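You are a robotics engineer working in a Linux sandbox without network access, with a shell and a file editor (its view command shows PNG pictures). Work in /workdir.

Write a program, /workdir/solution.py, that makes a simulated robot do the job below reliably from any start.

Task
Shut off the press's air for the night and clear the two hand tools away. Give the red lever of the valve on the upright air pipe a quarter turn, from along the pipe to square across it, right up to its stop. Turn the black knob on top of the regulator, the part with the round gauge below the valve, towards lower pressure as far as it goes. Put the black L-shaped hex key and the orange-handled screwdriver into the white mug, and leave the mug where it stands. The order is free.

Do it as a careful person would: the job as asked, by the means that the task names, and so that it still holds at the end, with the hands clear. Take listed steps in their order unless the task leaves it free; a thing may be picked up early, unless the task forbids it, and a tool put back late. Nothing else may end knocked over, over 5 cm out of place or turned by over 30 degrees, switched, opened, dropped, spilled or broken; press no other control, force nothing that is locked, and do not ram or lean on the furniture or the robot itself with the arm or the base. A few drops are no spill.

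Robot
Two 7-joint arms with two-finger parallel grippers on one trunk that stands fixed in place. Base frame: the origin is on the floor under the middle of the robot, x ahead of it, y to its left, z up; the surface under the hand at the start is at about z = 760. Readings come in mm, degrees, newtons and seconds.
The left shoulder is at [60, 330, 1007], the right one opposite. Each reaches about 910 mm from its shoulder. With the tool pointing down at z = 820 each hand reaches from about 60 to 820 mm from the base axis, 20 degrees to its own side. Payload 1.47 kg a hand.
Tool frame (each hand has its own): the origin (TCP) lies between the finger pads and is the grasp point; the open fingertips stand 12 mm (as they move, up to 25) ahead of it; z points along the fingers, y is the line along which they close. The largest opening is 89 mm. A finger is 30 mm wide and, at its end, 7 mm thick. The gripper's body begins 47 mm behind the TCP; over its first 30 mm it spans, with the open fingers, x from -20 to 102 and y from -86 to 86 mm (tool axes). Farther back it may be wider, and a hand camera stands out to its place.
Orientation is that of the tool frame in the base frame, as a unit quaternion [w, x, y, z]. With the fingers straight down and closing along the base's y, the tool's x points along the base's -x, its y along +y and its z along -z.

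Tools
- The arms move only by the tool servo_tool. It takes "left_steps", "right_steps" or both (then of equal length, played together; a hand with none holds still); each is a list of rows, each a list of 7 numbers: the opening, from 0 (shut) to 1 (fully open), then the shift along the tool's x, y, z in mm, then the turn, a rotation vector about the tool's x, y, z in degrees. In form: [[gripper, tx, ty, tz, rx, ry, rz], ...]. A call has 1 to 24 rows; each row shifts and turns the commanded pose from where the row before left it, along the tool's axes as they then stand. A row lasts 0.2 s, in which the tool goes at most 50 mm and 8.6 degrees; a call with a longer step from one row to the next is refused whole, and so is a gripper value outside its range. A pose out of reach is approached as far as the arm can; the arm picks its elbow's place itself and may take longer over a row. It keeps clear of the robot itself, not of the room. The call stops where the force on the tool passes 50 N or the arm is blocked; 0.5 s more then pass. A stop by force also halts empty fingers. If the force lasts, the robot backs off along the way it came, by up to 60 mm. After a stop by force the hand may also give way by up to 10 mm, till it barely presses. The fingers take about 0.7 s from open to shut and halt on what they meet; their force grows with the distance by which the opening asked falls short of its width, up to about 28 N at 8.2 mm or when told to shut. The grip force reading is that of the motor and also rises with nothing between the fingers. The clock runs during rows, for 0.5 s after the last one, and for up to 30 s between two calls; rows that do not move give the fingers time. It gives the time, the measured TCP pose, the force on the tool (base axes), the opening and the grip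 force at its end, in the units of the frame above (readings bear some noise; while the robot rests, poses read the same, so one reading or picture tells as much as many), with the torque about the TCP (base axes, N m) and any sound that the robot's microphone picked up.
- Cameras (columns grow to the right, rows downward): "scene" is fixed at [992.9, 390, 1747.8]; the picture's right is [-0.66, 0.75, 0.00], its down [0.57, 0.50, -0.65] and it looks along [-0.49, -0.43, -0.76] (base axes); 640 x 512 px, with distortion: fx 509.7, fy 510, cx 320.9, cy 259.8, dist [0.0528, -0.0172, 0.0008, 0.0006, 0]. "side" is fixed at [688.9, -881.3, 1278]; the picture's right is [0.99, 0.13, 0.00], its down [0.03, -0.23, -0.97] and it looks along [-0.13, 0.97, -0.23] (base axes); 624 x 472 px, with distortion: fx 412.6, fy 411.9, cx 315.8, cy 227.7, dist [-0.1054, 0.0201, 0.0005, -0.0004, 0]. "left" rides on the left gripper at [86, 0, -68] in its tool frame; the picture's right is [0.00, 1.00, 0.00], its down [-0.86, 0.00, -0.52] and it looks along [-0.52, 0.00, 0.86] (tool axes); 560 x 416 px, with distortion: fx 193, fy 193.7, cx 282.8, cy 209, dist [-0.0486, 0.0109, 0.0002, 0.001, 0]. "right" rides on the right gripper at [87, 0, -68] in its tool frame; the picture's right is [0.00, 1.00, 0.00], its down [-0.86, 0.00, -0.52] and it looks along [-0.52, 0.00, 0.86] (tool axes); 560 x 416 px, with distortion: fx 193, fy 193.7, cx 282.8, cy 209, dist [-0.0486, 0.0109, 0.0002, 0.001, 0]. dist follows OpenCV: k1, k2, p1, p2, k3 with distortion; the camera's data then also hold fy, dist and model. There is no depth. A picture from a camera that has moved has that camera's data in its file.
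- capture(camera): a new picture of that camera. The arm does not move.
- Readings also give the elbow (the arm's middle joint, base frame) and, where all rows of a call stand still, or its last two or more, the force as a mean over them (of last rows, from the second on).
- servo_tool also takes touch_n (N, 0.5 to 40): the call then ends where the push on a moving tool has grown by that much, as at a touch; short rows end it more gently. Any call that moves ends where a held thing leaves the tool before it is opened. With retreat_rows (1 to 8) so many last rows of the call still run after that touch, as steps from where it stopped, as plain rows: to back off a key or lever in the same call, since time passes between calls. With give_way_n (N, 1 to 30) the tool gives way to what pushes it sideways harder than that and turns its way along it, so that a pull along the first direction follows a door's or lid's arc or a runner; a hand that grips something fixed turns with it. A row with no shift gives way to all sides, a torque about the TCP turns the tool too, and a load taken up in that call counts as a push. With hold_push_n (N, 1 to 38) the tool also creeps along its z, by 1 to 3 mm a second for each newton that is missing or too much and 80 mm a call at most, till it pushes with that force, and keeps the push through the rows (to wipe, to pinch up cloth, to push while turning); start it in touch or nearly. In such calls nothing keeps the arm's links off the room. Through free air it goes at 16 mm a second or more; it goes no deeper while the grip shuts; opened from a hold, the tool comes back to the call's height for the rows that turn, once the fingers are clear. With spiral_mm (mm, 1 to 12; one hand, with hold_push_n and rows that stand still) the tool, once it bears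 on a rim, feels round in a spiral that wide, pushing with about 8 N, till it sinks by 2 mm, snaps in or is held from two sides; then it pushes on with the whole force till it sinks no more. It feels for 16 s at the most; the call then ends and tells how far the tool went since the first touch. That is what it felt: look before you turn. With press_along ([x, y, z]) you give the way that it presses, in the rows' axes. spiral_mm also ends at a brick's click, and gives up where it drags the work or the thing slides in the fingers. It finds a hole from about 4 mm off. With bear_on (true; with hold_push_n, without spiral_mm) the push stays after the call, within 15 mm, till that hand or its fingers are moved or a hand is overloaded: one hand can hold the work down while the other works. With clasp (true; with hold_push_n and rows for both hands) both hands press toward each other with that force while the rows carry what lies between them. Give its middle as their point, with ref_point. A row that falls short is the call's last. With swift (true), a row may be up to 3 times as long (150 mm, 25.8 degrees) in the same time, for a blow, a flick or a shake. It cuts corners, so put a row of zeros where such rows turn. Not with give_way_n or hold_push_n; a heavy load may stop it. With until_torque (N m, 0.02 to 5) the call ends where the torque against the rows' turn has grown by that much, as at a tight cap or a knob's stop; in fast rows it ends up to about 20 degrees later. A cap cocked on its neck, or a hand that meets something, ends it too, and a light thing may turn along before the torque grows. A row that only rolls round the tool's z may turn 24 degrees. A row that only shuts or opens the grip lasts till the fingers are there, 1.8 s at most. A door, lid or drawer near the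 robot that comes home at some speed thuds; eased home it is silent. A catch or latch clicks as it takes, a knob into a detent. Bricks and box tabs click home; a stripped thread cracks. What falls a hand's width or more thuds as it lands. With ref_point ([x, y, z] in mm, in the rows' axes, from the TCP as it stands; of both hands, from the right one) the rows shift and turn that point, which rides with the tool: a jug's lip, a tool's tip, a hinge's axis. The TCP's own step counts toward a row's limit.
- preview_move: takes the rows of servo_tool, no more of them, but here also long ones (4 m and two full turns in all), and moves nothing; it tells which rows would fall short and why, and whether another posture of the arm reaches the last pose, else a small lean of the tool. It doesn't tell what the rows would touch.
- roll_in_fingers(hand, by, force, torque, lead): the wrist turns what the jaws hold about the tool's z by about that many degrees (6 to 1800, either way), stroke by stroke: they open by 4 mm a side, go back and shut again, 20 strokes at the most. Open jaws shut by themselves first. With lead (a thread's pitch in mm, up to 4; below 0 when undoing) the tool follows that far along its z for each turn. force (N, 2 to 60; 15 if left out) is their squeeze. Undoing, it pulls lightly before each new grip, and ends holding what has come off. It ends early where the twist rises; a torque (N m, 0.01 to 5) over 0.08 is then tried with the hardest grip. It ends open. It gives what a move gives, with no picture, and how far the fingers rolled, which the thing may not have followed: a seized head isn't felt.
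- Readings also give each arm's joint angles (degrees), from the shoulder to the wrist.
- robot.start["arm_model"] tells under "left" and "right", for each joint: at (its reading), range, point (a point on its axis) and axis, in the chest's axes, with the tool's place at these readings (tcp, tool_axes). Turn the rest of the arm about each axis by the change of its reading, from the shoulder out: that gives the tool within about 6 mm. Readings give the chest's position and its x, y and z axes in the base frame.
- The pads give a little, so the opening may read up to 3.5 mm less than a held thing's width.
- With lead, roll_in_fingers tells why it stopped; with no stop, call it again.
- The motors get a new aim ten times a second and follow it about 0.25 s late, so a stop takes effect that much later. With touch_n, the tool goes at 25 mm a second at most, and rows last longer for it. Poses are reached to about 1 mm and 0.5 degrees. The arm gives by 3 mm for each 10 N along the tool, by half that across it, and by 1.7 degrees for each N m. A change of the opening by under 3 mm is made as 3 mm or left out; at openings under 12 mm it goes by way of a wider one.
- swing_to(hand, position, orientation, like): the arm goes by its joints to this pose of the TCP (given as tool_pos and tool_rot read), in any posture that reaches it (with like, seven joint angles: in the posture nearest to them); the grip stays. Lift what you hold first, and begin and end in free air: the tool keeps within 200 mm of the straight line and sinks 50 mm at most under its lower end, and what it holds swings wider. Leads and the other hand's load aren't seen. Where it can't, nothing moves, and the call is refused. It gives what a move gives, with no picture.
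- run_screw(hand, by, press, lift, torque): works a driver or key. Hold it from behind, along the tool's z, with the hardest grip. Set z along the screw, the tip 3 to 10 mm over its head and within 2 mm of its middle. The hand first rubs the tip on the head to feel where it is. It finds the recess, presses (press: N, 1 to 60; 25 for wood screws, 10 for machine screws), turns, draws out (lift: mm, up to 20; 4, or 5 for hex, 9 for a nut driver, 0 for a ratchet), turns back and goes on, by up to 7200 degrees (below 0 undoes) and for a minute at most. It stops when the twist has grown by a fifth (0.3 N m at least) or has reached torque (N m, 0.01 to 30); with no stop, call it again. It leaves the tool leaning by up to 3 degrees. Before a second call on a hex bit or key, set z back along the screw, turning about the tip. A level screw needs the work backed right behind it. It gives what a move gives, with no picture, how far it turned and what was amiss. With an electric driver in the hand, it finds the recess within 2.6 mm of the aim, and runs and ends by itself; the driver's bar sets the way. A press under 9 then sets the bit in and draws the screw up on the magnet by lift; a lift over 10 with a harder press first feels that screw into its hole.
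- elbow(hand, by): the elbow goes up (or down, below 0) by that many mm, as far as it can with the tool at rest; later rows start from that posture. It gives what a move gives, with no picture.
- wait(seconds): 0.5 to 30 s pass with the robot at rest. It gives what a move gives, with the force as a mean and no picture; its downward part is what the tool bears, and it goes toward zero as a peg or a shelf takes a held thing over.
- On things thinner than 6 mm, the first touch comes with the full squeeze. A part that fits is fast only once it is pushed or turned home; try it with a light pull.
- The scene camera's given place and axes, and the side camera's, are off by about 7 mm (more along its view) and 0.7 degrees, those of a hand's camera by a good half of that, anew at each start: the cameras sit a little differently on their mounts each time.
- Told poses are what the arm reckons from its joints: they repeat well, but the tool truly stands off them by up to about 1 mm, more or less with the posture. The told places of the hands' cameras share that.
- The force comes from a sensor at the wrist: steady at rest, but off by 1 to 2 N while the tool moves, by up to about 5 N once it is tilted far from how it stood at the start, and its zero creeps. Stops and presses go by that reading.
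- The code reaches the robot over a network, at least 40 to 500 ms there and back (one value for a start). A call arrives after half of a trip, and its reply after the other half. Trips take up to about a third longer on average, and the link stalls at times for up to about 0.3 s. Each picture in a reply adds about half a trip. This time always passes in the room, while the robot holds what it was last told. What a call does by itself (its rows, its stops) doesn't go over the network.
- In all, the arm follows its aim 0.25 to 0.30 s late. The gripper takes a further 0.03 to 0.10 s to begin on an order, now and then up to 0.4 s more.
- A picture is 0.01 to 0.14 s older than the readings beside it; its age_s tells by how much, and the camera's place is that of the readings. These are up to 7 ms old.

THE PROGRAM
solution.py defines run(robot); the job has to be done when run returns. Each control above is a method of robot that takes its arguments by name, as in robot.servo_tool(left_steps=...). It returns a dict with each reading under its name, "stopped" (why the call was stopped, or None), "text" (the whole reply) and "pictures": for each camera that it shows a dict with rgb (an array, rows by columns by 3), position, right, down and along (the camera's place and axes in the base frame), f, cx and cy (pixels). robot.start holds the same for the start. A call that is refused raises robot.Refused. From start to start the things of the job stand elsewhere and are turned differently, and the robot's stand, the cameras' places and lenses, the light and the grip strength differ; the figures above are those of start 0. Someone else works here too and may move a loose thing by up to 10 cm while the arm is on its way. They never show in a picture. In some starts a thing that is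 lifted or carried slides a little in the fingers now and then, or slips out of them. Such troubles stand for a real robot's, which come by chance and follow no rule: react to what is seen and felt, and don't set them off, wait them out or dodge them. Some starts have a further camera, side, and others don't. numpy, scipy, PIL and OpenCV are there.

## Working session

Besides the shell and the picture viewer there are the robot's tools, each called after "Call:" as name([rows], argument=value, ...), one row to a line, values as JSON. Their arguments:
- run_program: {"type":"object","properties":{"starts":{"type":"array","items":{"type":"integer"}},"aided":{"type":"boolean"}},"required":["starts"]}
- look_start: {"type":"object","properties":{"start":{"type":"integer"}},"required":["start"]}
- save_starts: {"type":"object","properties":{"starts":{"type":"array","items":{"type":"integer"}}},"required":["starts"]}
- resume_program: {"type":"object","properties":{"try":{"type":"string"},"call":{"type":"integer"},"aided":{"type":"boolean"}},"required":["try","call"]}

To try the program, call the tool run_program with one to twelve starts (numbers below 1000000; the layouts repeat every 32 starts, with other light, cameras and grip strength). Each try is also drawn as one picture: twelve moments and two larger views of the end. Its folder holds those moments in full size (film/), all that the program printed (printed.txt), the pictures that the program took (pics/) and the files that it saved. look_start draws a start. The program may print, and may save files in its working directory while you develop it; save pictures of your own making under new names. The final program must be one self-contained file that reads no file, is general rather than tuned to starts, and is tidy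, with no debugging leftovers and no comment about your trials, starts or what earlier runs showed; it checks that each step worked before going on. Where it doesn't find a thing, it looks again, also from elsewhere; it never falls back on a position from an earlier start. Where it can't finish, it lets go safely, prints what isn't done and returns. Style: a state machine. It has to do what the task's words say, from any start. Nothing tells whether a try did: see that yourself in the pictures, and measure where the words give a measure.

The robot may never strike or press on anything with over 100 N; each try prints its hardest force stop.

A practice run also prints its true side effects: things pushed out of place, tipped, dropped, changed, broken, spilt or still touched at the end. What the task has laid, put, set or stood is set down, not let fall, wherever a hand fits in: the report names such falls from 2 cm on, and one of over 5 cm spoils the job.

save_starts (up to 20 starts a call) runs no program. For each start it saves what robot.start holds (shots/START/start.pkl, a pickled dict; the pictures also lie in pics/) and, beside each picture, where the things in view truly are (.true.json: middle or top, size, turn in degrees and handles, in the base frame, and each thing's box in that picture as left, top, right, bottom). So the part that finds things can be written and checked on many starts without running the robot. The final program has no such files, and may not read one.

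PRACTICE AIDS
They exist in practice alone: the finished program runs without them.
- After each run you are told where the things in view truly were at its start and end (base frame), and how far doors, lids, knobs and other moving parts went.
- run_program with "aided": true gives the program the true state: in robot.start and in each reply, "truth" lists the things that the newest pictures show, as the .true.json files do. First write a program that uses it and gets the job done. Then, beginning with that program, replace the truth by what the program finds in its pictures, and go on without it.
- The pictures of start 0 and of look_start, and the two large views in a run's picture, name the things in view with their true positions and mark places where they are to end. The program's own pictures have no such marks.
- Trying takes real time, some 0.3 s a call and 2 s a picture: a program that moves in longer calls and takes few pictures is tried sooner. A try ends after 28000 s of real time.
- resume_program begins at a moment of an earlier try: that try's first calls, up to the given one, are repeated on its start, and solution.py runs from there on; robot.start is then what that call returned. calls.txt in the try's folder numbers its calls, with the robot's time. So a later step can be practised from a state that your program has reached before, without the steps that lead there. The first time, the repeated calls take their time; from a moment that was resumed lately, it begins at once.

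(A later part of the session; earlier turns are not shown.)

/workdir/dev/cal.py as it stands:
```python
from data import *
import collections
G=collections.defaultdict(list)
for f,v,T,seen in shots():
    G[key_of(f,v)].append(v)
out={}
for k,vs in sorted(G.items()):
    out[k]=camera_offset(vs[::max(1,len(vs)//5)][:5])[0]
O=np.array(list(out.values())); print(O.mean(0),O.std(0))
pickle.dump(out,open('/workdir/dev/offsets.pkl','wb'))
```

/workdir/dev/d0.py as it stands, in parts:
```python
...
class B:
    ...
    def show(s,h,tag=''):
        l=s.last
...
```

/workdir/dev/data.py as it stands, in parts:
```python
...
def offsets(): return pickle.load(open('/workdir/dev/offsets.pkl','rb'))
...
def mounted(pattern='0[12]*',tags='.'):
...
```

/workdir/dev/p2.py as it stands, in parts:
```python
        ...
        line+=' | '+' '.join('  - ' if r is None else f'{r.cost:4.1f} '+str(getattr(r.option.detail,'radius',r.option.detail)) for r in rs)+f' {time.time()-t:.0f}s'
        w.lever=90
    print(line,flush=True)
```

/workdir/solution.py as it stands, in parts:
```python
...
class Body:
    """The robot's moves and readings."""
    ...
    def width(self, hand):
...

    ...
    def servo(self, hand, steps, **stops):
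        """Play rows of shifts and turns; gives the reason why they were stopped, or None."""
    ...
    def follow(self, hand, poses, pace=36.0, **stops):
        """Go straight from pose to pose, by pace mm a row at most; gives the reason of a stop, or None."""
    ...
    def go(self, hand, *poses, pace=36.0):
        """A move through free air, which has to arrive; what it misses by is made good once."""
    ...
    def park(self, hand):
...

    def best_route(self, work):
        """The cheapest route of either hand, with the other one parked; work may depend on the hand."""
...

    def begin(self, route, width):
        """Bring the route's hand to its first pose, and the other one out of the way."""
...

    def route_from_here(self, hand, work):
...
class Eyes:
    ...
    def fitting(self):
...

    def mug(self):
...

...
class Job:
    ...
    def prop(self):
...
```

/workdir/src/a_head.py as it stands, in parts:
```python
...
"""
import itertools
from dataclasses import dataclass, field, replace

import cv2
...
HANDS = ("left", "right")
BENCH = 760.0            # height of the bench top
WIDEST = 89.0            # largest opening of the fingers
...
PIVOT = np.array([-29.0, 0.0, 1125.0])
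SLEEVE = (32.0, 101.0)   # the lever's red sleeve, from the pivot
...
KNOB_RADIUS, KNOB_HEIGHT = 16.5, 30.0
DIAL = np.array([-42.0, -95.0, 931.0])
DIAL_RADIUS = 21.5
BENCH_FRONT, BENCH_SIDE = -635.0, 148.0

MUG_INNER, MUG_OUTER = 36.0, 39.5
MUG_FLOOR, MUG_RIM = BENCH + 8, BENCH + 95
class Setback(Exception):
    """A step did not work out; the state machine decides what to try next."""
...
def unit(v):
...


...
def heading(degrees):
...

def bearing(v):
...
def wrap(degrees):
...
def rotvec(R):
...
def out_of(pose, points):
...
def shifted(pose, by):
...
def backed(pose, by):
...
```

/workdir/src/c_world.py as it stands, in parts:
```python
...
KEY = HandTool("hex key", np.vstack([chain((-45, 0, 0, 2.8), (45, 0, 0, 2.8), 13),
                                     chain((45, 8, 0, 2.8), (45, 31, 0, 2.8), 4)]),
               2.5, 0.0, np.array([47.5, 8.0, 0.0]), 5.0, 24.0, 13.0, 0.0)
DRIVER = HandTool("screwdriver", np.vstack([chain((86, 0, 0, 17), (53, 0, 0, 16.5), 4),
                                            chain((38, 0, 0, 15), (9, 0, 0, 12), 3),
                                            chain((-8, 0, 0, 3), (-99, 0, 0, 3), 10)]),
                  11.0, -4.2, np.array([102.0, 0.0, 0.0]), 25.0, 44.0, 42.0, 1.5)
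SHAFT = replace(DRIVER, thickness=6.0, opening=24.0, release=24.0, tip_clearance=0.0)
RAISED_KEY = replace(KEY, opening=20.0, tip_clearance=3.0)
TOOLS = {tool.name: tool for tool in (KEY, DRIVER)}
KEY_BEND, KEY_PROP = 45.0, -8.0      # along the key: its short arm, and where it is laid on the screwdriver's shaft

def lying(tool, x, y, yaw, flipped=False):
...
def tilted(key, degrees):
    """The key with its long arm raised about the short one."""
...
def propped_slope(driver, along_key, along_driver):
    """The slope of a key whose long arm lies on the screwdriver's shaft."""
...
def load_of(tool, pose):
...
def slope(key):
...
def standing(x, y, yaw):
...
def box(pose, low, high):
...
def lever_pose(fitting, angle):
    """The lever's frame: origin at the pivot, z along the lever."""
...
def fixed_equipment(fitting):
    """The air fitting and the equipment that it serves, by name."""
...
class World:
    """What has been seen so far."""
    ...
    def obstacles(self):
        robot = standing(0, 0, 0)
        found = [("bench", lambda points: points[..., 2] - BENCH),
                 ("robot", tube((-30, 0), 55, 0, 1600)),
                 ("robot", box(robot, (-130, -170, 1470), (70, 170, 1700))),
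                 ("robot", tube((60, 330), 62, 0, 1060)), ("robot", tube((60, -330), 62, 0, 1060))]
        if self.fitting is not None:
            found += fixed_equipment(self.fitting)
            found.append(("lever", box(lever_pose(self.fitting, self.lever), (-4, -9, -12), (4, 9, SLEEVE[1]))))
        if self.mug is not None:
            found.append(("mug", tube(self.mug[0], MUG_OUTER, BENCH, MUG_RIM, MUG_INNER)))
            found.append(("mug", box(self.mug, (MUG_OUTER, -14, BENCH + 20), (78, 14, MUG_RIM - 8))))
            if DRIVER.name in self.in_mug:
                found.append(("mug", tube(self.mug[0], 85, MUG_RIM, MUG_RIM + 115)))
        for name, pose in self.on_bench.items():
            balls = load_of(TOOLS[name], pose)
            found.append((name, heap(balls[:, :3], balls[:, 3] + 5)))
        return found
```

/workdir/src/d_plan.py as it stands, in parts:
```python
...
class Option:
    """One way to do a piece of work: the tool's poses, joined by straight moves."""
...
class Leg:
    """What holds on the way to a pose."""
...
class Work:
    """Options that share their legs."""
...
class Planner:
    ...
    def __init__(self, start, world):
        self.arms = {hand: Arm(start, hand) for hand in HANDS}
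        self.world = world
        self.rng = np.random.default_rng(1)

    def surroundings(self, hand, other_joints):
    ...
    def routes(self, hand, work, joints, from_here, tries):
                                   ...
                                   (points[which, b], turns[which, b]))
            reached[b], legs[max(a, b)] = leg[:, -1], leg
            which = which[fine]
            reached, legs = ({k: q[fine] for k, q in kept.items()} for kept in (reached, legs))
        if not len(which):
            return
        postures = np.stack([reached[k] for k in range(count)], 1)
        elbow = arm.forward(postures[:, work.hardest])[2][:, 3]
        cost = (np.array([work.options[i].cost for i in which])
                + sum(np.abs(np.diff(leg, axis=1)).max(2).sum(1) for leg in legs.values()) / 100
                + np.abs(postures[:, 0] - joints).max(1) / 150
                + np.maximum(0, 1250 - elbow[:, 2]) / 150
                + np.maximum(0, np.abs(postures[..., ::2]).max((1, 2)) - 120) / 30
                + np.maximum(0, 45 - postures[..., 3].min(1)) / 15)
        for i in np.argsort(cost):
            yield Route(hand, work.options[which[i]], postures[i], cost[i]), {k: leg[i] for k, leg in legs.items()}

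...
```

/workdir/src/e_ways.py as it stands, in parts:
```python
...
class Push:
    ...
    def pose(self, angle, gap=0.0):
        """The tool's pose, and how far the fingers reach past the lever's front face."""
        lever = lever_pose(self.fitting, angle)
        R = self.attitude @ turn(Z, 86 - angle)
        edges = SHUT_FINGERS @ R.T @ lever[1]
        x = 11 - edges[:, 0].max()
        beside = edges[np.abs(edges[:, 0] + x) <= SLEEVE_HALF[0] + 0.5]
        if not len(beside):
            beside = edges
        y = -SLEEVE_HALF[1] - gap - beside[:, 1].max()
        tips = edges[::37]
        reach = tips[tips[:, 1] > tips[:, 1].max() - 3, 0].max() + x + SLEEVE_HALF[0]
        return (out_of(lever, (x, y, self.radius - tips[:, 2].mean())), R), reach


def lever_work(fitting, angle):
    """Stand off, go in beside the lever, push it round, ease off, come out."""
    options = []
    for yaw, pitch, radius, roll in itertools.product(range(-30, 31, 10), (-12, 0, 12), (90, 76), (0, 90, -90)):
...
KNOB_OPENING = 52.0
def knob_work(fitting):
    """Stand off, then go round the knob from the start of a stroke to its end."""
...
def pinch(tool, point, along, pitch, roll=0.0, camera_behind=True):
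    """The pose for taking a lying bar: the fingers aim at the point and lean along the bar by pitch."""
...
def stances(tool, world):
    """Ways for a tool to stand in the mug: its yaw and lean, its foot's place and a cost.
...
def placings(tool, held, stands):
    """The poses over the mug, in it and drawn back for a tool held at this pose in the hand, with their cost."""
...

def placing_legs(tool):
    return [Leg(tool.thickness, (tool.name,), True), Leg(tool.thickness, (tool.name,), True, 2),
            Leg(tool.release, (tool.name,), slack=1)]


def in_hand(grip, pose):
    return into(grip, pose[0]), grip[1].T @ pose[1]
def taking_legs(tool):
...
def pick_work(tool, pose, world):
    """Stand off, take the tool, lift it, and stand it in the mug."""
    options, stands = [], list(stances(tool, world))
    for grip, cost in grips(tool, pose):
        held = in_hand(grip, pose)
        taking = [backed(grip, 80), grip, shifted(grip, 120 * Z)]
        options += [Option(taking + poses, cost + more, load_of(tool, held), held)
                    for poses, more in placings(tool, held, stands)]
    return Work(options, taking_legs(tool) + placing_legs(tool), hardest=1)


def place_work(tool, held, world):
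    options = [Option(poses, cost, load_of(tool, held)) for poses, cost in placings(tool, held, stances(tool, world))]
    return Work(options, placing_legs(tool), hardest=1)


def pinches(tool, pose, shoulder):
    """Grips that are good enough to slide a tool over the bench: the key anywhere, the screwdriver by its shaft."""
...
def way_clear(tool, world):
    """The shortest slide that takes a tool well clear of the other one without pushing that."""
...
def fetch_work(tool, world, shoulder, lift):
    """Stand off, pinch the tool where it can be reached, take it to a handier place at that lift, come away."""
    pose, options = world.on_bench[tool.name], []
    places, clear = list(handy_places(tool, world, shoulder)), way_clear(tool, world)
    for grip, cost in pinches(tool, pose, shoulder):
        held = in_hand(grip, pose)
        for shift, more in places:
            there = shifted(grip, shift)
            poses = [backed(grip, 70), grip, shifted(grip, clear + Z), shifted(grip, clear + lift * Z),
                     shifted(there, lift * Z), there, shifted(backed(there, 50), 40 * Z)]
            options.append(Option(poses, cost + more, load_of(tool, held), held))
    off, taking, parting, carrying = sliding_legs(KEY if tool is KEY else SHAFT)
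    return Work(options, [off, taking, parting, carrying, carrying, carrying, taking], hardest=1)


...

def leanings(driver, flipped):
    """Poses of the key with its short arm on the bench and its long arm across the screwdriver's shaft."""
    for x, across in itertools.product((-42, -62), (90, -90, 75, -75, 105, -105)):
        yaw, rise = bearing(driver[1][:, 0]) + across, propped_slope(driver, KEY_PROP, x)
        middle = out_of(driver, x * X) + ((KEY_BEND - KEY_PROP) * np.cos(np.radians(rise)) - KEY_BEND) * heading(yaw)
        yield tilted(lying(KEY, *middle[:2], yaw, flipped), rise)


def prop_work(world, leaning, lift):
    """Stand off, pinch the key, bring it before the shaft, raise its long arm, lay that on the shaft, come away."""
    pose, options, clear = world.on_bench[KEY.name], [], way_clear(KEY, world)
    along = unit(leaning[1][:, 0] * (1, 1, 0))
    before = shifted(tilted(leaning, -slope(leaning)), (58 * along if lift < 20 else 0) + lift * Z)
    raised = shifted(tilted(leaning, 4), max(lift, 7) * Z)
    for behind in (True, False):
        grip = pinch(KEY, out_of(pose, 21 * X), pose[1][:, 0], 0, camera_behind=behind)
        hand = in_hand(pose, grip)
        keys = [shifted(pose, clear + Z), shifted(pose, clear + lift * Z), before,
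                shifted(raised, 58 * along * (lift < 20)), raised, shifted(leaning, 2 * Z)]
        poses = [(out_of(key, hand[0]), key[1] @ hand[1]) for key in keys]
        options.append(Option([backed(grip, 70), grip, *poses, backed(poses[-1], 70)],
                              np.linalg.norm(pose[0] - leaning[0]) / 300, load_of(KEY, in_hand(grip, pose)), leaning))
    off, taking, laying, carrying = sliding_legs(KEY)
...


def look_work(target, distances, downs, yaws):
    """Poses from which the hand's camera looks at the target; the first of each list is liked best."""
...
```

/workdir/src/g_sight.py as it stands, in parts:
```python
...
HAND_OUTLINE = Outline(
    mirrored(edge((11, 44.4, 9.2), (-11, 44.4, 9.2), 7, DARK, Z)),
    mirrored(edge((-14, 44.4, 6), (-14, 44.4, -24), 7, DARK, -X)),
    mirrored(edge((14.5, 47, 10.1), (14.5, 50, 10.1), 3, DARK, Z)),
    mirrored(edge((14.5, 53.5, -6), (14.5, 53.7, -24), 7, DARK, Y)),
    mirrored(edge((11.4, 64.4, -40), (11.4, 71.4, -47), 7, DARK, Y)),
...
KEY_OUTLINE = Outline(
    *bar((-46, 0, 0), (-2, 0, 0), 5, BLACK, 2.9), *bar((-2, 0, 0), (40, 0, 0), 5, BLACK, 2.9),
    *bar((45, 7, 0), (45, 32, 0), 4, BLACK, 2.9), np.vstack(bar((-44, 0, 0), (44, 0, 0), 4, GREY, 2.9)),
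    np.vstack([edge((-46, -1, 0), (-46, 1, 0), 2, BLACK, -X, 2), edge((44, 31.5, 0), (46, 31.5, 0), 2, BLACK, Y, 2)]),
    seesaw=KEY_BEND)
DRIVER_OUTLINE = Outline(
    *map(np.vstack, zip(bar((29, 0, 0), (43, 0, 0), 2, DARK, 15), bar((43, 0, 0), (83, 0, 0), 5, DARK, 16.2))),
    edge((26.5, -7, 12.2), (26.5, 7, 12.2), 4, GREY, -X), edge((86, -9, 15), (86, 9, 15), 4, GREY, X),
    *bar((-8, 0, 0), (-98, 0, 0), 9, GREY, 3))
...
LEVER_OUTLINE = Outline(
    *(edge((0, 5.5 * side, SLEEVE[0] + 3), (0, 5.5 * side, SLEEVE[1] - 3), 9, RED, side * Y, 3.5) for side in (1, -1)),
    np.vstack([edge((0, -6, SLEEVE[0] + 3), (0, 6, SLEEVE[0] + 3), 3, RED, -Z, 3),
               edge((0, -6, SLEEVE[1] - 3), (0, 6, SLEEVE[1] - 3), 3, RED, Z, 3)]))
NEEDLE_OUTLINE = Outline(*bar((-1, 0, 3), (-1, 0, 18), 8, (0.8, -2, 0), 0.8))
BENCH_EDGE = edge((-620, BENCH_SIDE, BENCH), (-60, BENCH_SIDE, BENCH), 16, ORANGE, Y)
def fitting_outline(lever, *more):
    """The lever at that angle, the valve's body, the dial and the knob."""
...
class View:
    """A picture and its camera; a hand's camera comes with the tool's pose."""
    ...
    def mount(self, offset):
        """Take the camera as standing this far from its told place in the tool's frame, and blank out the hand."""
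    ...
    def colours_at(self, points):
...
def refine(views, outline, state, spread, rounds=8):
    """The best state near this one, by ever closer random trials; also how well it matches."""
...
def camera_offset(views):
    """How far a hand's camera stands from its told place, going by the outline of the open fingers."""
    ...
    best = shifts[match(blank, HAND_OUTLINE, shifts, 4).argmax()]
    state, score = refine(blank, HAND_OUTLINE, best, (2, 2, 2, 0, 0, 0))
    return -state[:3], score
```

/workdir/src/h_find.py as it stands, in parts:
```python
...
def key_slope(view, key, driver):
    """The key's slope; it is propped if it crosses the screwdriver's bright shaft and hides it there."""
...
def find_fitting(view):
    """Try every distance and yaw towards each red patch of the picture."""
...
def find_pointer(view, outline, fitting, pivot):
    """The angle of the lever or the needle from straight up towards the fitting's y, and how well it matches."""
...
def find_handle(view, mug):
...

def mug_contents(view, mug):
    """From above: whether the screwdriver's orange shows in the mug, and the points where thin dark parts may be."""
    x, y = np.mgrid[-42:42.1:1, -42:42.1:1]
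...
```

```bash
cd /workdir; cp -r src old/src_before_job; python - <<'E'
import re
def sub(f,a,b):
    s=open(f).read(); assert s.count(a)==1,(f,a,s.count(a)); open(f,'w').write(s.replace(a,b))
sub('src/a_head.py','BENCH_FRONT, BENCH_SIDE = -635.0, 148.0','BENCH_FRONT, BENCH_SIDE = -635.0, 153.0')
sub('src/a_head.py','''import itertools
from dataclasses''','''import itertools
from collections import Counter
from dataclasses''')
sub('src/c_world.py','''        if self.fitting is not None:
            found += fixed_equipment(self.fitting)
            found.append(("lever", box(lever_pose(self.fitting, self.lever), (-4, -9, -12), (4, 9, SLEEVE[1]))))
        if self.mug is not None:
''','''        if self.fitting is None:
            found.append(("unseen", lambda points: 640 - points[..., 0]))
        else:
            found += fixed_equipment(self.fitting)
            found.append(("lever", box(lever_pose(self.fitting, self.lever), (-4, -9, -12), (4, 9, SLEEVE[1]))))
        if self.mug is None:
            found.append(("unseen", lambda points: points[..., 2] - MUG_RIM - 30))
        else:
''')
sub('src/c_world.py','''KEY_BEND, KEY_PROP =''','''PROPPED = 6.0                        # the least slope of a key that the fingers can reach round
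KEY_BEND, KEY_PROP =''')
sub('src/d_plan.py','''        self.world = world
        self.rng''','''        self.world = world
        self.whim = 0.0          # random cost given to each option, so that a failed way is not tried for ever
        self.rng''')
sub('src/d_plan.py','''        cost = (np.array([work.options[i].cost for i in which])
''','''        cost = (np.array([option.cost + self.whim * self.rng.random() for option in work.options])[which]
''')
sub('src/e_ways.py','''def place_work(tool, held, world):
    options = [Option(poses, cost, load_of(tool, held)) for poses, cost in placings(tool, held, stances(tool, world))]
    return Work(options, placing_legs(tool), hardest=1)


''','')
sub('src/e_ways.py','''def placing_legs(tool):
    return [Leg(tool.thickness, (tool.name,), True), Leg(tool.thickness, (tool.name,), True, 2),
            Leg(tool.release, (tool.name,), slack=1)]


''','')
sub('src/e_ways.py','''        options += [Option(taking + poses, cost + more, load_of(tool, held), held)
                    for poses, more in placings(tool, held, stands)]
    return Work(options, taking_legs(tool) + placing_legs(tool), hardest=1)''','''        options += [Option(taking + poses, cost + more, load_of(tool, held))
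                    for poses, more in placings(tool, held, stands)]
    placing = [Leg(tool.thickness, (tool.name,), True), Leg(tool.thickness, (tool.name,), True, 2),
               Leg(tool.release, (tool.name,), slack=1)]
    return Work(options, taking_legs(tool) + placing, hardest=1)''')
sub('src/e_ways.py','''            options.append(Option(poses, cost + more, load_of(tool, held), held))''','''            options.append(Option(poses, cost + more, load_of(tool, held), shifted(pose, shift)))''')
sub('src/e_ways.py','''        return (out_of(lever, (x, y, self.radius - tips[:, 2].mean())), R), reach
''','''        return (out_of(lever, (x, y, self.radius - tips[:, 2].mean())), R), reach

    def angle(self, tcp):
        """How far the lever is turned when the fingers bear on it from there."""
        return min(np.arange(0, 105, 0.5), key=lambda angle: np.linalg.norm(self.pose(angle)[0][0] - tcp))
''')
sub('src/e_ways.py','''def prop_work(world, leaning, lift):
    """Stand off, pinch the key, bring it before the shaft, raise its long arm, lay that on the shaft, come away."""
    pose, options, clear = world.on_bench[KEY.name], [], way_clear(KEY, world)
''','''def propping_grips(key):
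    return [pinch(KEY, out_of(key, 21 * X), key[1][:, 0], 0, camera_behind=behind) for behind in (True, False)]


def pinch_work(key):
    """Stand off and pinch the key as for propping it."""
    return Work([Option([backed(grip, 70), grip]) for grip in propping_grips(key)], taking_legs(KEY)[:2], hardest=1)


def prop_work(world, which, lift):
    """Stand off, pinch the key, bring it before the shaft, raise its long arm, lay that on the shaft, come away."""
    pose, options, clear = world.on_bench[KEY.name], [], way_clear(KEY, world)
    leaning = leaning_key(world.on_bench[DRIVER.name], *which, flipped=pose[1][2, 2] < 0)
''')
sub('src/e_ways.py','''    for behind in (True, False):
        grip = pinch(KEY, out_of(pose, 21 * X), pose[1][:, 0], 0, camera_behind=behind)
''','''    for grip in propping_grips(pose):
''')
sub('src/e_ways.py','''def leanings(driver, flipped):
    """Poses of the key with its short arm on the bench and its long arm across the screwdriver's shaft."""
    for x, across in itertools.product((-42, -62), (90, -90, 75, -75, 105, -105)):
        yaw, rise = bearing(driver[1][:, 0]) + across, propped_slope(driver, KEY_PROP, x)
        middle = out_of(driver, x * X) + ((KEY_BEND - KEY_PROP) * np.cos(np.radians(rise)) - KEY_BEND) * heading(yaw)
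        yield tilted(lying(KEY, *middle[:2], yaw, flipped), rise)
''','''LEANINGS = tuple(itertools.product((-42, -62), (90, -90, 75, -75, 105, -105)))


def leaning_key(driver, along, across, flipped):
    """The key with its short arm on the bench and its long arm on the screwdriver's shaft, there and at that angle."""
    yaw, rise = bearing(driver[1][:, 0]) + across, propped_slope(driver, KEY_PROP, along)
    middle = out_of(driver, along * X) + ((KEY_BEND - KEY_PROP) * np.cos(np.radians(rise)) - KEY_BEND) * heading(yaw)
    return tilted(lying(KEY, *middle[:2], yaw, flipped), rise)
''')
s=open('src/h_find.py').read()
s=s[:s.index('def mug_contents')]+'''def orange_in_mug(view, mug):
    """From above: the share of the mug's mouth in which the screwdriver's orange shows."""
    x, y = np.mgrid[-32:33, -32:33]
    colours, shown = view.colours_at(mug + np.stack([x, y, np.full(x.shape, MUG_RIM)], -1))
    return np.mean((shown & (colours[..., 0] - colours[..., 2] > 0.6))[np.hypot(x, y) < MUG_INNER - 3])


def streak_in_mug(view, mug):
    """From above: the bearing of the darkest narrow streak across the mug's inner wall, and how dark it is."""
    yaws = np.arange(0, 360, 2)
    points = np.array([heading(yaw) for yaw in yaws])[:, None] * np.arange(26, 32)[:, None] + mug + MUG_RIM * Z
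    green = view.colours_at(points)[0][..., 1]
    depth = np.median(ndimage.grey_closing(green, (17, 1), mode="wrap") - green, axis=1)
    return yaws[depth.argmax()], depth.max()
'''
open('src/h_find.py','w').write(s)
E
cat > src/i_eyes.py <<'E'


# ---------------------------------------------------------------- looking

PIPE_SPOTS = ((850, 150), (850, -150), (800, 480), (950, 0), (950, 350), (750, -400))
BENCH_SPOTS = ((-430, -130), (-240, -230), (-240, 0), (-520, -300), (-520, 30), (-100, -120), (-430, -380))
FINDERS = {"mug": find_mug, DRIVER.name: find_driver, KEY.name: find_key}
LEAST_MATCH = {"fitting": 0.5, "mug": 0.4, DRIVER.name: 0.5, KEY.name: 0.48}
SURE_MATCH = 0.62


class Eyes:
    """Looks with the hands' cameras and keeps the world up to date."""

    def __init__(self, robot, body, world):
        self.robot, self.body, self.world = robot, body, world
        self.of_fingers = {hand: [View(robot.start["pictures"][hand], hand, body.pose(hand))] for hand in HANDS}
        self.of_fitting = []
        self.offsets = {}
        self.last_places = {}

    def view(self, hand):
        """A new picture; the first few of each hand also tell how its camera is mounted."""
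        self.body.grip(hand, WIDEST)
        view = View(self.robot.capture(camera=hand)["pictures"][hand], hand, self.body.pose(hand))
        if len(self.of_fingers[hand]) < 5:
            self.of_fingers[hand].append(view)
            self.offsets[hand] = camera_offset(self.of_fingers[hand])
        for each in self.of_fingers[hand] + [view]:
            each.mount(self.offsets[hand])
        return view

    def look(self, target, distances, downs, yaws):
        """Take a camera to where it sees the target and give its picture, or None if neither gets there."""
        route = self.body.best_route(look_work(np.array(target, float), distances, downs, yaws))
        if route is None:
            return None
        self.body.begin(route, WIDEST)
        return self.view(route.hand)

    def look_down(self, target, distances, fan=30):
        yaws = bearing(self.world.fitting[1][:, 0]) + np.arange(-fan, fan + 1, 15)
        return self.look(target, distances, (90, 80, 68), yaws)

    def locate_fitting(self):
        """Look along the back of the bench for the red lever, then make sure of it from close by."""
        world = self.world
        for x, y in PIPE_SPOTS:
            view = self.look((x, y, 1080), (480, 540, 600), (15, 24), bearing((x, y / 2)) + np.arange(-20, 21, 10))
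            for close in (False, True):
                state, score = find_fitting(view) if view else (None, 0.0)
                world.fitting = standing(*state[[0, 1, 3]]) if score > LEAST_MATCH["fitting"] else None
                if world.fitting is None:
                    break
                if close:
                    self.note_fitting(view)
                    return True
                view = self.look(out_of(world.fitting, (-20, -45, 1020)), (300, 260, 340), (22, 30),
                                 state[3] + np.arange(-20, 21, 10))
        return False

    def note_fitting(self, view):
        """Fit the fitting and the bench's edge to all the pictures that were taken before the lever was moved."""
        world = self.world
        if world.lever < 3 and len(self.of_fitting) < 6:
            self.of_fitting.append(view)
            state = np.array([*world.fitting[0], bearing(world.fitting[1][:, 0]), 0, 0])
            state, _ = refine(self.of_fitting, fitting_outline(0, BENCH_EDGE), state, (3, 3, 0, 3, 0, 0))
            world.fitting = standing(*state[[0, 1, 3]])

    def pointer(self, hand, outline, pivot):
        """The angle of the lever or of the gauge's needle, or None if it can't be made out."""
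        view = self.view(hand)
        self.note_fitting(view)
        angle, score = find_pointer(view, outline, self.world.fitting, pivot)
        return angle if score > 0.55 else None

    def note(self, name, view, state):
        """Enter a thing in the world."""
        world = self.world
        if name == "mug":
            world.mug = standing(*state[:2], find_handle(view, state[:3]))
        elif name == DRIVER.name:
            world.on_bench[name] = DRIVER_OUTLINE.pose(state)
        else:
            driver = world.on_bench.get(DRIVER.name)
            state[4] = key_slope(view, KEY_OUTLINE.pose(state), driver) if driver else 0.0
            world.on_bench[name] = KEY_OUTLINE.pose(refine([view], KEY_OUTLINE, state, (2, 2, 0, 2, 0, 0))[0])
        self.last_places[name] = np.array([*state[:2], BENCH])

    def confirm(self, name, view):
        """Find a thing again near its last place; tells whether it was found."""
        state, score = FINDERS[name](view, self.world.fitting, self.last_places[name])
        if score > LEAST_MATCH[name]:
            self.note(name, view, state)
        return score > LEAST_MATCH[name]

    def seek(self, name, views, spots):
        """Find a thing in these pictures, adding more from above the spots till it is sure; tells whether it was."""
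        best = (LEAST_MATCH[name], None, None)
        for k in itertools.count():
            while k == len(views) and spots and best[0] < SURE_MATCH:
                view = self.look_down(*spots.pop(0))
                if view:
                    views.append(view)
                    self.note_fitting(view)
            if k == len(views):
                break
            state, score = FINDERS[name](views[k], self.world.fitting)
            if score > best[0]:
                best = (score, views[k], state)
        if best[1]:
            self.note(name, *best[1:])
        return bool(best[1])

    def look_into_mug(self):
        """Note where the mug stands and what is in it; gives the picture, or None if the mug is not where it was."""
        world = self.world
        for _ in range(3):
            place = world.mug[0]
            view = self.look_down(place + MUG_RIM * Z, (260, 300, 350), fan=90)
            if not view or not self.confirm("mug", view):
                return None
            if np.linalg.norm(world.mug[0] - place) < 12:
                break
        if orange_in_mug(view, world.mug[0]) > 0.05:
            world.in_mug[DRIVER.name] = (np.zeros(3), (MUG_RIM - MUG_FLOOR) * Z)
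        else:
            world.in_mug.clear()
            yaw, depth = streak_in_mug(view, world.mug[0])
            if depth > 0.2:
                world.in_mug[KEY.name] = (4 * heading(yaw), 33 * heading(yaw) + (MUG_RIM - MUG_FLOOR) * Z)
        return view

    def survey(self):
        """Find the mug and the tools that are not in it, beginning where they were last."""
        world = self.world
        spots = [(self.last_places[name], (240, 300, 370)) for name in (KEY.name, DRIVER.name)
                 if name in self.last_places and name not in world.in_mug]
        spots += [(out_of(world.fitting, (x, y, BENCH)), (370, 330, 410)) for x, y in BENCH_SPOTS]
        views = []
        if world.mug is None or not self.look_into_mug():
            if not (self.seek("mug", views, spots) and self.look_into_mug()):
                world.mug = None
        for name in (DRIVER.name, KEY.name):
            if name in world.in_mug or not self.seek(name, views, spots):
                world.on_bench.pop(name, None)
E
cat > src/j_job.py <<'E'


# ---------------------------------------------------------------- the job

@dataclass
class Step:
    """A planned piece of work."""
    state: object                # the state that carries it out
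    work: object                 # makes the work for a hand from what is known
    part: HandTool = None        # what is taken, and how
    route: Route = None


@dataclass
class Retreat:
    """How a hand that is at work gets away if that work fails."""
    hand: str
    opening: float
    way_back: tuple = ()         # the poses by which what it holds is set down again


class Job:
    """The state machine: each state is a method that gives the next state, or None at the end."""
    GOALS = {"knob": "the knob is not at its stop", "valve": "the valve's lever is not at its stop",
             KEY.name: "the hex key is not in the mug", DRIVER.name: "the screwdriver is not in the mug"}
    TRIES = {"knob": 4, "valve": 5, KEY.name: 24, DRIVER.name: 14}
    MOST_SETBACKS = 40

    def __init__(self, robot):
        self.world = World()
        self.planner = Planner(robot.start, self.world)
        self.body = Body(robot, self.planner)
        self.eyes = Eyes(robot, self.body, self.world)
        self.turned = set()
        self.tries, self.setbacks = Counter(), Counter()
        self.goal = self.step = self.retreat = None

    def run(self):
        state = self.locate
        while state:
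            try:
                state = state()
            except Setback as setback:
                print(f"Setback in '{state.__name__}': {setback}.")
                self.setbacks[self.goal] += 1
                state = self.recover

    def open_goals(self):
        return [goal for goal in self.GOALS if goal not in self.turned and goal not in self.world.in_mug]

    # ------------------------------------------------------------ states that look and decide

    def locate(self):
        return self.survey if self.eyes.locate_fitting() else self.finish

    def survey(self):
        self.eyes.survey()
        return self.choose

    def choose(self):
        """Plan the next step of the first goal that is open and has tries left.

        The knob comes first, while the gauge still follows it, and the key needs the screwdriver as a prop.
        """
        self.goal = next((goal for goal in self.open_goals() if self.tries[goal] < self.TRIES[goal]), None)
        if self.goal is None:
            return self.finish
        self.tries[self.goal] += 1
        self.planner.whim = np.clip(0.5 * self.setbacks[self.goal] - 0.5, 0, 1.5)
        for step in self.steps(self.goal):
            step.route = step.route or self.body.best_route(step.work)
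            if step.route:
                self.step = step
                return self.approach
        self.tries[self.goal] += self.TRIES[self.goal] // 5
        return self.survey

    def steps(self, goal):
        """The steps that lead towards a goal, best first."""
        world = self.world
        if goal == "knob":
            yield Step(self.turn_knob, lambda hand: knob_work(world.fitting))
        elif goal == "valve":
            yield Step(self.push_lever, lambda hand: lever_work(world.fitting, world.lever))
        elif world.mug is None or goal not in world.on_bench:
            return
        elif goal == DRIVER.name:
            yield self.stowing(DRIVER)
            yield from self.fetching(DRIVER)
        elif slope(world.on_bench[goal]) >= PROPPED:
            yield self.stowing(RAISED_KEY)
            yield from self.fetching(KEY, DRIVER)
        elif DRIVER.name in world.on_bench and self.body.best_route(pinch_work(world.on_bench[goal])):
            yield from self.propping()
            yield from self.fetching(DRIVER, KEY)
            yield self.stowing(KEY)
        else:
            if DRIVER.name not in world.on_bench:
                yield self.stowing(KEY)
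            yield from self.fetching(KEY, DRIVER)

    def stowing(self, part):
        return Step(self.stow, lambda hand: pick_work(part, self.world.on_bench[part.name], self.world), part)

    def fetching(self, *tools):
        for tool, lift in itertools.product(tools, (1, 45)):
            if tool.name in self.world.on_bench:
                yield Step(self.slide, lambda hand, tool=tool, lift=lift: fetch_work(
                    tool, self.world, self.planner.arms[hand].shoulder, lift), KEY if tool is KEY else SHAFT)

    def propping(self):
        """Ways to lean the key on the screwdriver's shaft so that the fingers can then reach round it."""
        world = self.world
        for lift in (1, 24):
            steps = [Step(self.slide, lambda hand, which=which, lift=lift: prop_work(world, which, lift), KEY)
                     for which in LEANINGS]
            for step in steps:
                step.route = self.body.best_route(step.work)
            for step in sorted((step for step in steps if step.route), key=lambda step: step.route.cost):
                flat, world.on_bench[KEY.name] = world.on_bench[KEY.name], step.route.option.detail
                can_follow = self.body.best_route(self.stowing(RAISED_KEY).work)
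                world.on_bench[KEY.name] = flat
                if can_follow:
                    yield step

    def approach(self):
        """Stand off, look at the work from there, and plan it afresh."""
        step, world = self.step, self.world
        hand = step.route.hand
        self.body.begin(step.route, WIDEST)
        if step.part is None:
            angle = self.eyes.pointer(hand, LEVER_OUTLINE, PIVOT)
            if self.goal == "valve" and angle is None:
                raise Setback("the lever can't be made out")
            if self.goal == "valve":
                world.lever = float(np.clip(angle, 0, 88))
        else:
            before = load_of(step.part, world.on_bench[step.part.name])
            if not self.see_tools(hand, step.part.name):
                raise Setback(f"the {step.part.name} is not where it was")
            if np.abs(load_of(step.part, world.on_bench[step.part.name]) - before).max() > 10:
                return self.choose
        step.route = self.body.route_from_here(hand, step.work(hand))
        return step.state if step.route else self.choose

    def see_tools(self, hand, needed):
        """Look at the tools on the bench from where the hand is; tells whether the needed one was found."""
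        view = self.eyes.view(hand)
        return needed in [name for name in (DRIVER.name, KEY.name)
                          if name in self.world.on_bench and self.eyes.confirm(name, view)]

    # ------------------------------------------------------------ states that work

    def turn_knob(self):
        """Turn the knob anticlockwise, stroke by stroke, till it stops twice running; then read the gauge."""
        body, hand, option = self.body, self.step.route.hand, self.step.route.option
        (stand_off, first, middle, last), (stroke, ahead) = option.poses, option.detail
        self.reach_in(hand, KNOB_OPENING, stand_off, first, 45)
        up, rows = Z @ first[1], int(np.ceil(stroke / 3))
        torque = 0.3 + 0.15 * min(self.setbacks["knob"], 2)
        stops = total = 0
        while stops < 2:
            if abs(body.grip(hand, 0) - 2 * KNOB_RADIUS) > 5:
                raise Setback("the fingers did not close on the knob")
            if total > 720:
                raise Setback("the knob does not come to a stop")
            before, body.aim[hand] = body.pose(hand)[1], last
            stopped = body.servo(hand, [(0, 0, 0, *(up * stroke / rows))] * rows,
                                 ref_point=[0, 0, ahead], until_torque=torque)
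            went = np.degrees(rotvec(body.pose(hand)[1] @ before.T)[2])
            total, stops = total + max(went, 3), stops + 1 if stopped else 0
            if stopped:
                body.servo(hand, [(0, 0, 0, *(up * 3))] * 2, ref_point=[0, 0, ahead])
                body.aim[hand] = body.pose(hand)
            body.grip(hand, KNOB_OPENING)
            body.go(hand, *([middle, first] if went > stroke / 2 else [first]))
        self.leave(hand, stand_off)
        needle = self.eyes.pointer(hand, NEEDLE_OUTLINE, DIAL)
        if needle is not None and abs(wrap(needle - NEEDLE_AT_ZERO)) > 12:
            raise Setback("the gauge still shows pressure")
        self.turned.add("knob")
        return self.choose

    def push_lever(self):
        """Push the lever round with the shut fingers till it goes no farther; then look at it."""
        body, world, hand, option = self.body, self.world, self.step.route.hand, self.step.route.option
        push = option.detail
        self.reach_in(hand, 0, *option.poses[:2], 25)
        lag = np.zeros(3)
        for _ in range(30):
            before = world.lever
            goal = before + (12 if 8 < before < 76 else 5.5)
            R = lever_pose(world.fitting, goal)[1]
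            stopped = body.follow(hand, [shifted(push.pose(goal)[0], R @ lag)], 25)
            world.lever = push.angle(body.pose(hand)[0])
            lag = (body.aim[hand][0] - body.pose(hand)[0]) @ R
            if stopped or world.lever > 100 or (world.lever > 80 and world.lever - before < 1.5):
                break
        eased = shifted(body.pose(hand), -7 * R[:, 1])
        self.leave(hand, eased, backed(eased, 90))
        angle = self.eyes.pointer(hand, LEVER_OUTLINE, PIVOT)
        if angle is None or angle < 87:
            raise Setback("the lever is not seen square across the pipe")
        world.lever = 90.0
        self.turned.add("valve")
        return self.choose

    def slide(self):
        """Pinch a tool and take it over the bench to a handier place, or the key onto the screwdriver's shaft."""
        body, hand, part, option = self.body, self.step.route.hand, self.step.part, self.step.route.option
        stand_off, grip, *way, away = option.poses
        self.take(hand, part, stand_off, grip)
        rise = (body.pose(hand)[0] - grip[0]) * Z
        try:
            self.carry(hand, [shifted(pose, rise) for pose in way], 14)
        finally:
            self.eyes.last_places[part.name] += (body.pose(hand)[0] - grip[0]) * (1, 1, 0)
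        body.grip(hand, part.release)
        self.leave(hand, away)
        if not self.see_tools(hand, part.name):
            return self.survey
        if abs(slope(self.world.on_bench[part.name]) - slope(option.detail)) > PROPPED:
            raise Setback("the hex key does not lie on the shaft")
        return self.choose

    def stow(self):
        """Take a tool, stand it in the mug, and look whether it is there."""
        body, hand, part = self.body, self.step.route.hand, self.step.part
        stand_off, grip, lifted, over, inside, away = self.step.route.option.poses
        self.take(hand, part, stand_off, grip)
        self.carry(hand, [lifted], 20)
        self.retreat.way_back = (lifted, shifted(grip, 25 * Z), grip)
        self.carry(hand, [over], 25)
        self.retreat.way_back = (over, *self.retreat.way_back)
        body.follow(hand, [inside], touch_n=3)
        if body.width(hand) > 2 and np.linalg.norm(body.pose(hand)[0] - inside[0]) > 20:
            raise Setback(f"the {part.name} met something on its way into the mug")
        self.retreat.way_back = ()
        body.grip(hand, part.release)
        self.leave(hand, away, pace=20)
        self.world.in_mug[part.name] = (np.zeros(3), (MUG_RIM - MUG_FLOOR) * Z)
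        if not self.eyes.look_into_mug() or part.name not in self.world.in_mug:
            raise Setback(f"the {part.name} is not seen in the mug")
        del self.world.on_bench[part.name]
        return self.choose

    def recover(self):
        """Set down what is held, let go and back off."""
        body, retreat, self.retreat = self.body, self.retreat, None
        if retreat:
            hand = retreat.hand
            if retreat.way_back and body.width(hand) > 2:
                body.follow(hand, retreat.way_back[:-1], 20) or body.follow(hand, retreat.way_back[-1:], touch_n=4)
            body.grip(hand, retreat.opening)
            body.follow(hand, [backed(body.pose(hand), 80)], 20)
        if self.setbacks.total() >= self.MOST_SETBACKS:
            return self.finish
        if self.world.fitting is None:
            return self.locate
        return self.choose if self.goal in ("knob", "valve") else self.survey

    def finish(self):
        for hand in HANDS:
            try:
                self.body.park(hand)
            except Setback as setback:
                print(f"The {hand} arm stays where it is: {setback}.")
        left = [self.GOALS[goal] for goal in self.open_goals()]
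        print(f"Not done: {'; '.join(left)}." if left else "Done.")

    # ------------------------------------------------------------ moves that the states share

    def reach_in(self, hand, opening, stand_off, goal, feel):
        """Go in to the goal, feeling the way over the last part."""
        self.body.grip(hand, opening)
        self.retreat = Retreat(hand, opening)
        self.body.go(hand, stand_off, backed(goal, feel))
        self.body.follow(hand, [goal], touch_n=5)
        if np.linalg.norm(self.body.pose(hand)[0] - goal[0]) > 6:
            raise Setback("the fingers met something on their way in")

    def take(self, hand, part, stand_off, grip):
        """Close the fingers on a tool; round a thin one they first bear lightly on the bench."""
        body = self.body
        if part.tip_clearance:
            self.reach_in(hand, part.opening, stand_off, grip, 36)
        else:
            self.reach_in(hand, part.opening, stand_off, shifted(grip, 4 * Z), 32)
            body.follow(hand, [shifted(grip, -4 * Z)], 3, touch_n=4)
            body.follow(hand, [shifted(body.aim[hand], -4.5 * Z)], 4)
        if not 0.7 * part.thickness < body.grip(hand, 0) < 1.3 * part.thickness + 3:
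            raise Setback(f"the fingers did not close on the {part.name}")

    def carry(self, hand, poses, pace):
        stopped = self.body.follow(hand, poses, pace)
        if self.body.width(hand) < 2:
            raise Setback(f"the {self.step.part.name} slipped out of the fingers")
        if stopped:
            raise Setback(f"the {self.step.part.name} was stopped on its way ({stopped})")

    def leave(self, hand, *poses, pace=36.0):
        self.body.go(hand, *poses, pace=pace)
        self.retreat = None


def run(robot):
    Job(robot).run()
E
python - <<'E'
def sub(f,a,b):
    s=open(f).read(); assert s.count(a)==1,(f,a,s.count(a)); open(f,'w').write(s.replace(a,b))
sub('/workdir/src/a_head.py','DIAL_RADIUS = 21.5\n','DIAL_RADIUS = 21.5\nNEEDLE_AT_ZERO = 134.0   # from straight up, towards y\n')
sub('/workdir/src/g_sight.py','''    state, score = refine(blank, HAND_OUTLINE, best, (2, 2, 2, 0, 0, 0))
    return -state[:3], score''','''    return -refine(blank, HAND_OUTLINE, best, (2, 2, 2, 0, 0, 0))[0][:3]''')
sub('/workdir/dev/cal.py','[:5])[0]','[:5])')
E
cat > aided/z_log.py <<'E'


# ---------------------------------------------------------------- development log (not in the final program)
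import pickle, time as _time


def _true_states(T):
    out = {}
    if 'hex key' in T:
        k = T['hex key']; off = np.array(k['centre']) - k['handles'][0]; side = heading(k['yaw'] + 90)
        fl = off @ side < 0; c = np.array(k['centre']) - 15.3 * side * (-1 if fl else 1)
        sl = np.degrees(np.arcsin(np.clip((k['foot_top_z'][1] - k['foot_top_z'][0] - 5) / 95, 0, 1)))
        out[KEY.name] = (c[0], c[1], k['yaw'], sl)
    if 'cross screwdriver' in T:
        d = T['cross screwdriver']; out[DRIVER.name] = (d['centre'][0], d['centre'][1], d['yaw'] + 180, 4.2)
    if 'mug' in T:
        m = T['mug']; out['mug'] = (*(np.array(m['centre']) - 18.5 * heading(m['yaw']))[:2], m['yaw'], 0)
    if 'red air valve' in T:
        v = T['red air valve']; ax = -unit(v['axis']); p = np.array(v['pivot']) + 29 * ax
        out['fitting'] = (p[0], p[1], bearing(ax), 0)
    return out


class _Spy:
    def __init__(self, robot):
        self.robot, self.start, self.Refused = robot, robot.start, robot.Refused
        self.T = {t['name']: t for t in robot.start.get('truth', [])}
        self.seen, self.n, self.last, self.tag, self.calls = {}, 0, robot.start, 'start', 0
        self.watch(robot.start)

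    def watch(self, r):
        for t in r.get('truth', []):
            self.T[t['name']] = t
            if t['name'] in ('hex key', 'cross screwdriver', 'mug') and np.abs(np.array(t['centre']) - self.seen.get(t['name'], np.zeros(3))).max() > 3:
                self.seen[t['name']] = np.array(t['centre']); print('        true', t['name'], t['centre'], t['yaw'], t['tilt'])

    def __getattr__(self, name):
        def call(**k):
            try:
                r = getattr(self.robot, name)(**k)
            except self.Refused as e:
                print('     REFUSED', name, str(e)[:200]); raise
            self.calls += 1
            if name == 'capture':
                self.n += 1
                rd = {a: v for a, v in self.last.items() if a not in ('pictures', 'text', 'truth')}
                self.watch(r)
                pickle.dump((r['pictures'][k['camera']], rd, dict(self.T), [t['name'] for t in r.get('truth', [])]), open(f'{self.n:02d}_{self.tag}.pkl', 'wb'))
                print(f'   picture {self.n:02d}', k['camera'])
                return r
            self.last = r
            if name == 'servo_tool':
                h = 'left' if 'left_steps' in k else 'right'
                if r['stopped'] or self.tag in ('stow', 'slide', 'recover', 'push_lever'):
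                    print(f"     #{self.calls} t={r['time_s']:.0f} {h[0]} n{len(k[h + '_steps'])}", r[h + '_tool_pos'], 'F', r[h + '_ft_force'], 'w', r[h + '_width'], (r['stopped'] or '')[:75], r.get('sound') or '')
            elif r['stopped']:
                print('     STOPPED', name, r['stopped'])
            self.watch(r)
            return r
        return call


def run(robot):
    spy = _Spy(robot)
    job = Job(spy)
    began = _time.process_time()

    def err(name, pose):
        t = _true_states(spy.T).get(name)
        mine = np.array([*pose[0][:2], bearing(pose[1][:, 0]), slope(pose)])
        return f'{mine.round(1)}' + ('' if t is None else f' err {np.r_[mine[:2] - t[:2], wrap(mine[2:] - t[2:])].round(1)}')

    def spied(fn, show):
        def inner(*a, **k):
            r = fn(*a, **k); show(r, *a); return r
        inner.__name__ = fn.__name__
        return inner
    g = globals()
    for name in FINDERS:
        FINDERS[name] = spied(FINDERS[name], lambda r, *a, name=name: print(f'   find {name} {r[1]:.2f}', None if r[0] is None else r[0][[0, 1, 3]].round()))
    for name in ('find_fitting', 'find_pointer', 'orange_in_mug', 'streak_in_mug', 'camera_offset'):
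        g[name] = spied(g[name], lambda r, *a, name=name: print('  ', name, [None if x is None else np.round(x, 2).tolist() for x in (r if isinstance(r, tuple) else [r])]))
    w = job.world
    job.eyes.note = spied(job.eyes.note, lambda r, name, *a: print('   noted', name, err(name, w.mug if name == 'mug' else w.on_bench[name])))
    job.eyes.note_fitting = spied(job.eyes.note_fitting, lambda r, *a: w.lever < 3 and print('   fitting', err('fitting', w.fitting)))

    def entering(fn):
        def inner():
            spy.tag = fn.__name__
            st = job.step
            more = f'{job.goal} {st.state.__name__} {st.part and st.part.name} {st.route.hand} n{len(st.route.option.poses)} cost {st.route.cost:.1f}' if fn.__name__ in ('approach', 'slide', 'stow', 'turn_knob', 'push_lever') else ''
            print(f"#{spy.calls} t={spy.last['time_s']:.0f} cpu={_time.process_time() - began:.0f} {fn.__name__.upper()} {more}")
            return fn()
        inner.__name__ = fn.__name__
        return inner
    for name in ('locate', 'survey', 'choose', 'approach', 'turn_knob', 'push_lever', 'slide', 'stow', 'recover', 'finish'):
        setattr(job, name, entering(getattr(job, name)))
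    job.run()
    print(' ' * 3000)
E
cat > mk.sh <<'E'
#!/bin/bash
cd /workdir
if [ "$1" = dev ]; then cat src/*.py aided/z_log.py > solution.py; else cat src/*.py > solution.py; fi
python -m py_compile solution.py && wc -l solution.py
E
chmod +x mk.sh; ./mk.sh dev; export OMP_NUM_THREADS=1; cd dev; sed -i 's/        w.lever=90//' p2.py; python p2.py
```

```text
1809 solution.py
 0 |  2.8 90  4.6 90 0s |  6.6 (24, 11)  5.1 (54, 11) 1s
 1 |  2.8 90  4.5 90 0s |  6.6 (24, 11)  5.0 (54, 11) 1s
 2 |  2.9 90   -  0s |  5.7 (38, 11)   -  0s
 3 |  2.8 90  4.5 90 0s |  6.5 (24, 11)  5.1 (38, 11) 1s
 4 |  2.8 90  4.5 90 0s |  6.5 (24, 11)  5.1 (38, 11) 1s
 5 |  2.8 90  4.5 90 0s |  6.6 (24, 11)  5.0 (54, 11) 1s
 6 |   -   3.4 90 0s |   -   5.6 (54, 11) 0s
 7 |  2.8 90  4.6 90 0s |  6.6 (24, 11)  5.1 (54, 11) 1s
 8 |  2.9 90   -  0s |  5.7 (38, 11)   -  0s
 9 |  2.8 90  4.6 90 0s |  6.6 (24, 11)  5.1 (54, 11) 1s
10 |  2.7 90   -  0s |  5.3 (38, 11)   -  0s
11 |  2.8 90   -  0s |  5.2 (38, 11)   -  0s
12 |  2.8 90   -  0s |  5.2 (38, 11)   -  0s
13 |  2.8 90  4.5 90 0s |  6.6 (24, 11)  5.0 (54, 11) 1s
14 |  2.8 90  4.6 90 0s |  6.5 (24, 11)  5.1 (38, 11) 1s
15 |  2.8 90  7.8 76 0s |  5.8 (38, 11)  5.1 (38, 11) 1s
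16 |  2.8 90   -  0s |  5.2 (38, 11)   -  0s
17 |  2.9 90   -  0s |  5.3 (54, 11)   -  0s
18 |  3.0 90   -  0s |  7.3 (24, 11)  7.0 (38, 11) 0s
19 |  2.8 90  4.6 90 0s |  6.6 (24, 11)  5.1 (54, 11) 1s
20 |  2.8 90   -  0s |  5.2 (38, 11)   -  0s
21 |  2.8 90  4.5 90 0s |  6.6 (24, 11)  5.0 (54, 11) 1s
22 |  2.8 90  4.6 90 0s |  6.6 (24, 11)  5.0 (54, 11) 1s
23 |  2.8 90  4.6 90 0s |  6.6 (24, 11)  5.1 (54, 11) 1s
24 |  2.8 90   -  0s |  5.8 (38, 11)  5.2 (38, 11) 1s
25 |  4.1 90  6.4 76 0s |   -   5.5 (38, 11) 0s
26 |  2.9 90   -  0s |  5.7 (38, 11)   -  0s
27 |  3.0 90  3.0 90 0s |  8.3 (24, 16)  5.0 (38, 11) 1s
28 |  2.9 90   -  0s |  5.7 (38, 11)   -  0s
29 |  2.8 90  4.5 90 0s |  6.5 (24, 11)  5.1 (38, 11) 1s
30 |  2.8 90   -  0s |  5.5 (38, 11)  5.5 (38, 11) 1s
31 |  2.8 90  4.6 90 0s |  6.5 (24, 11)  5.1 (38, 11) 1s
```

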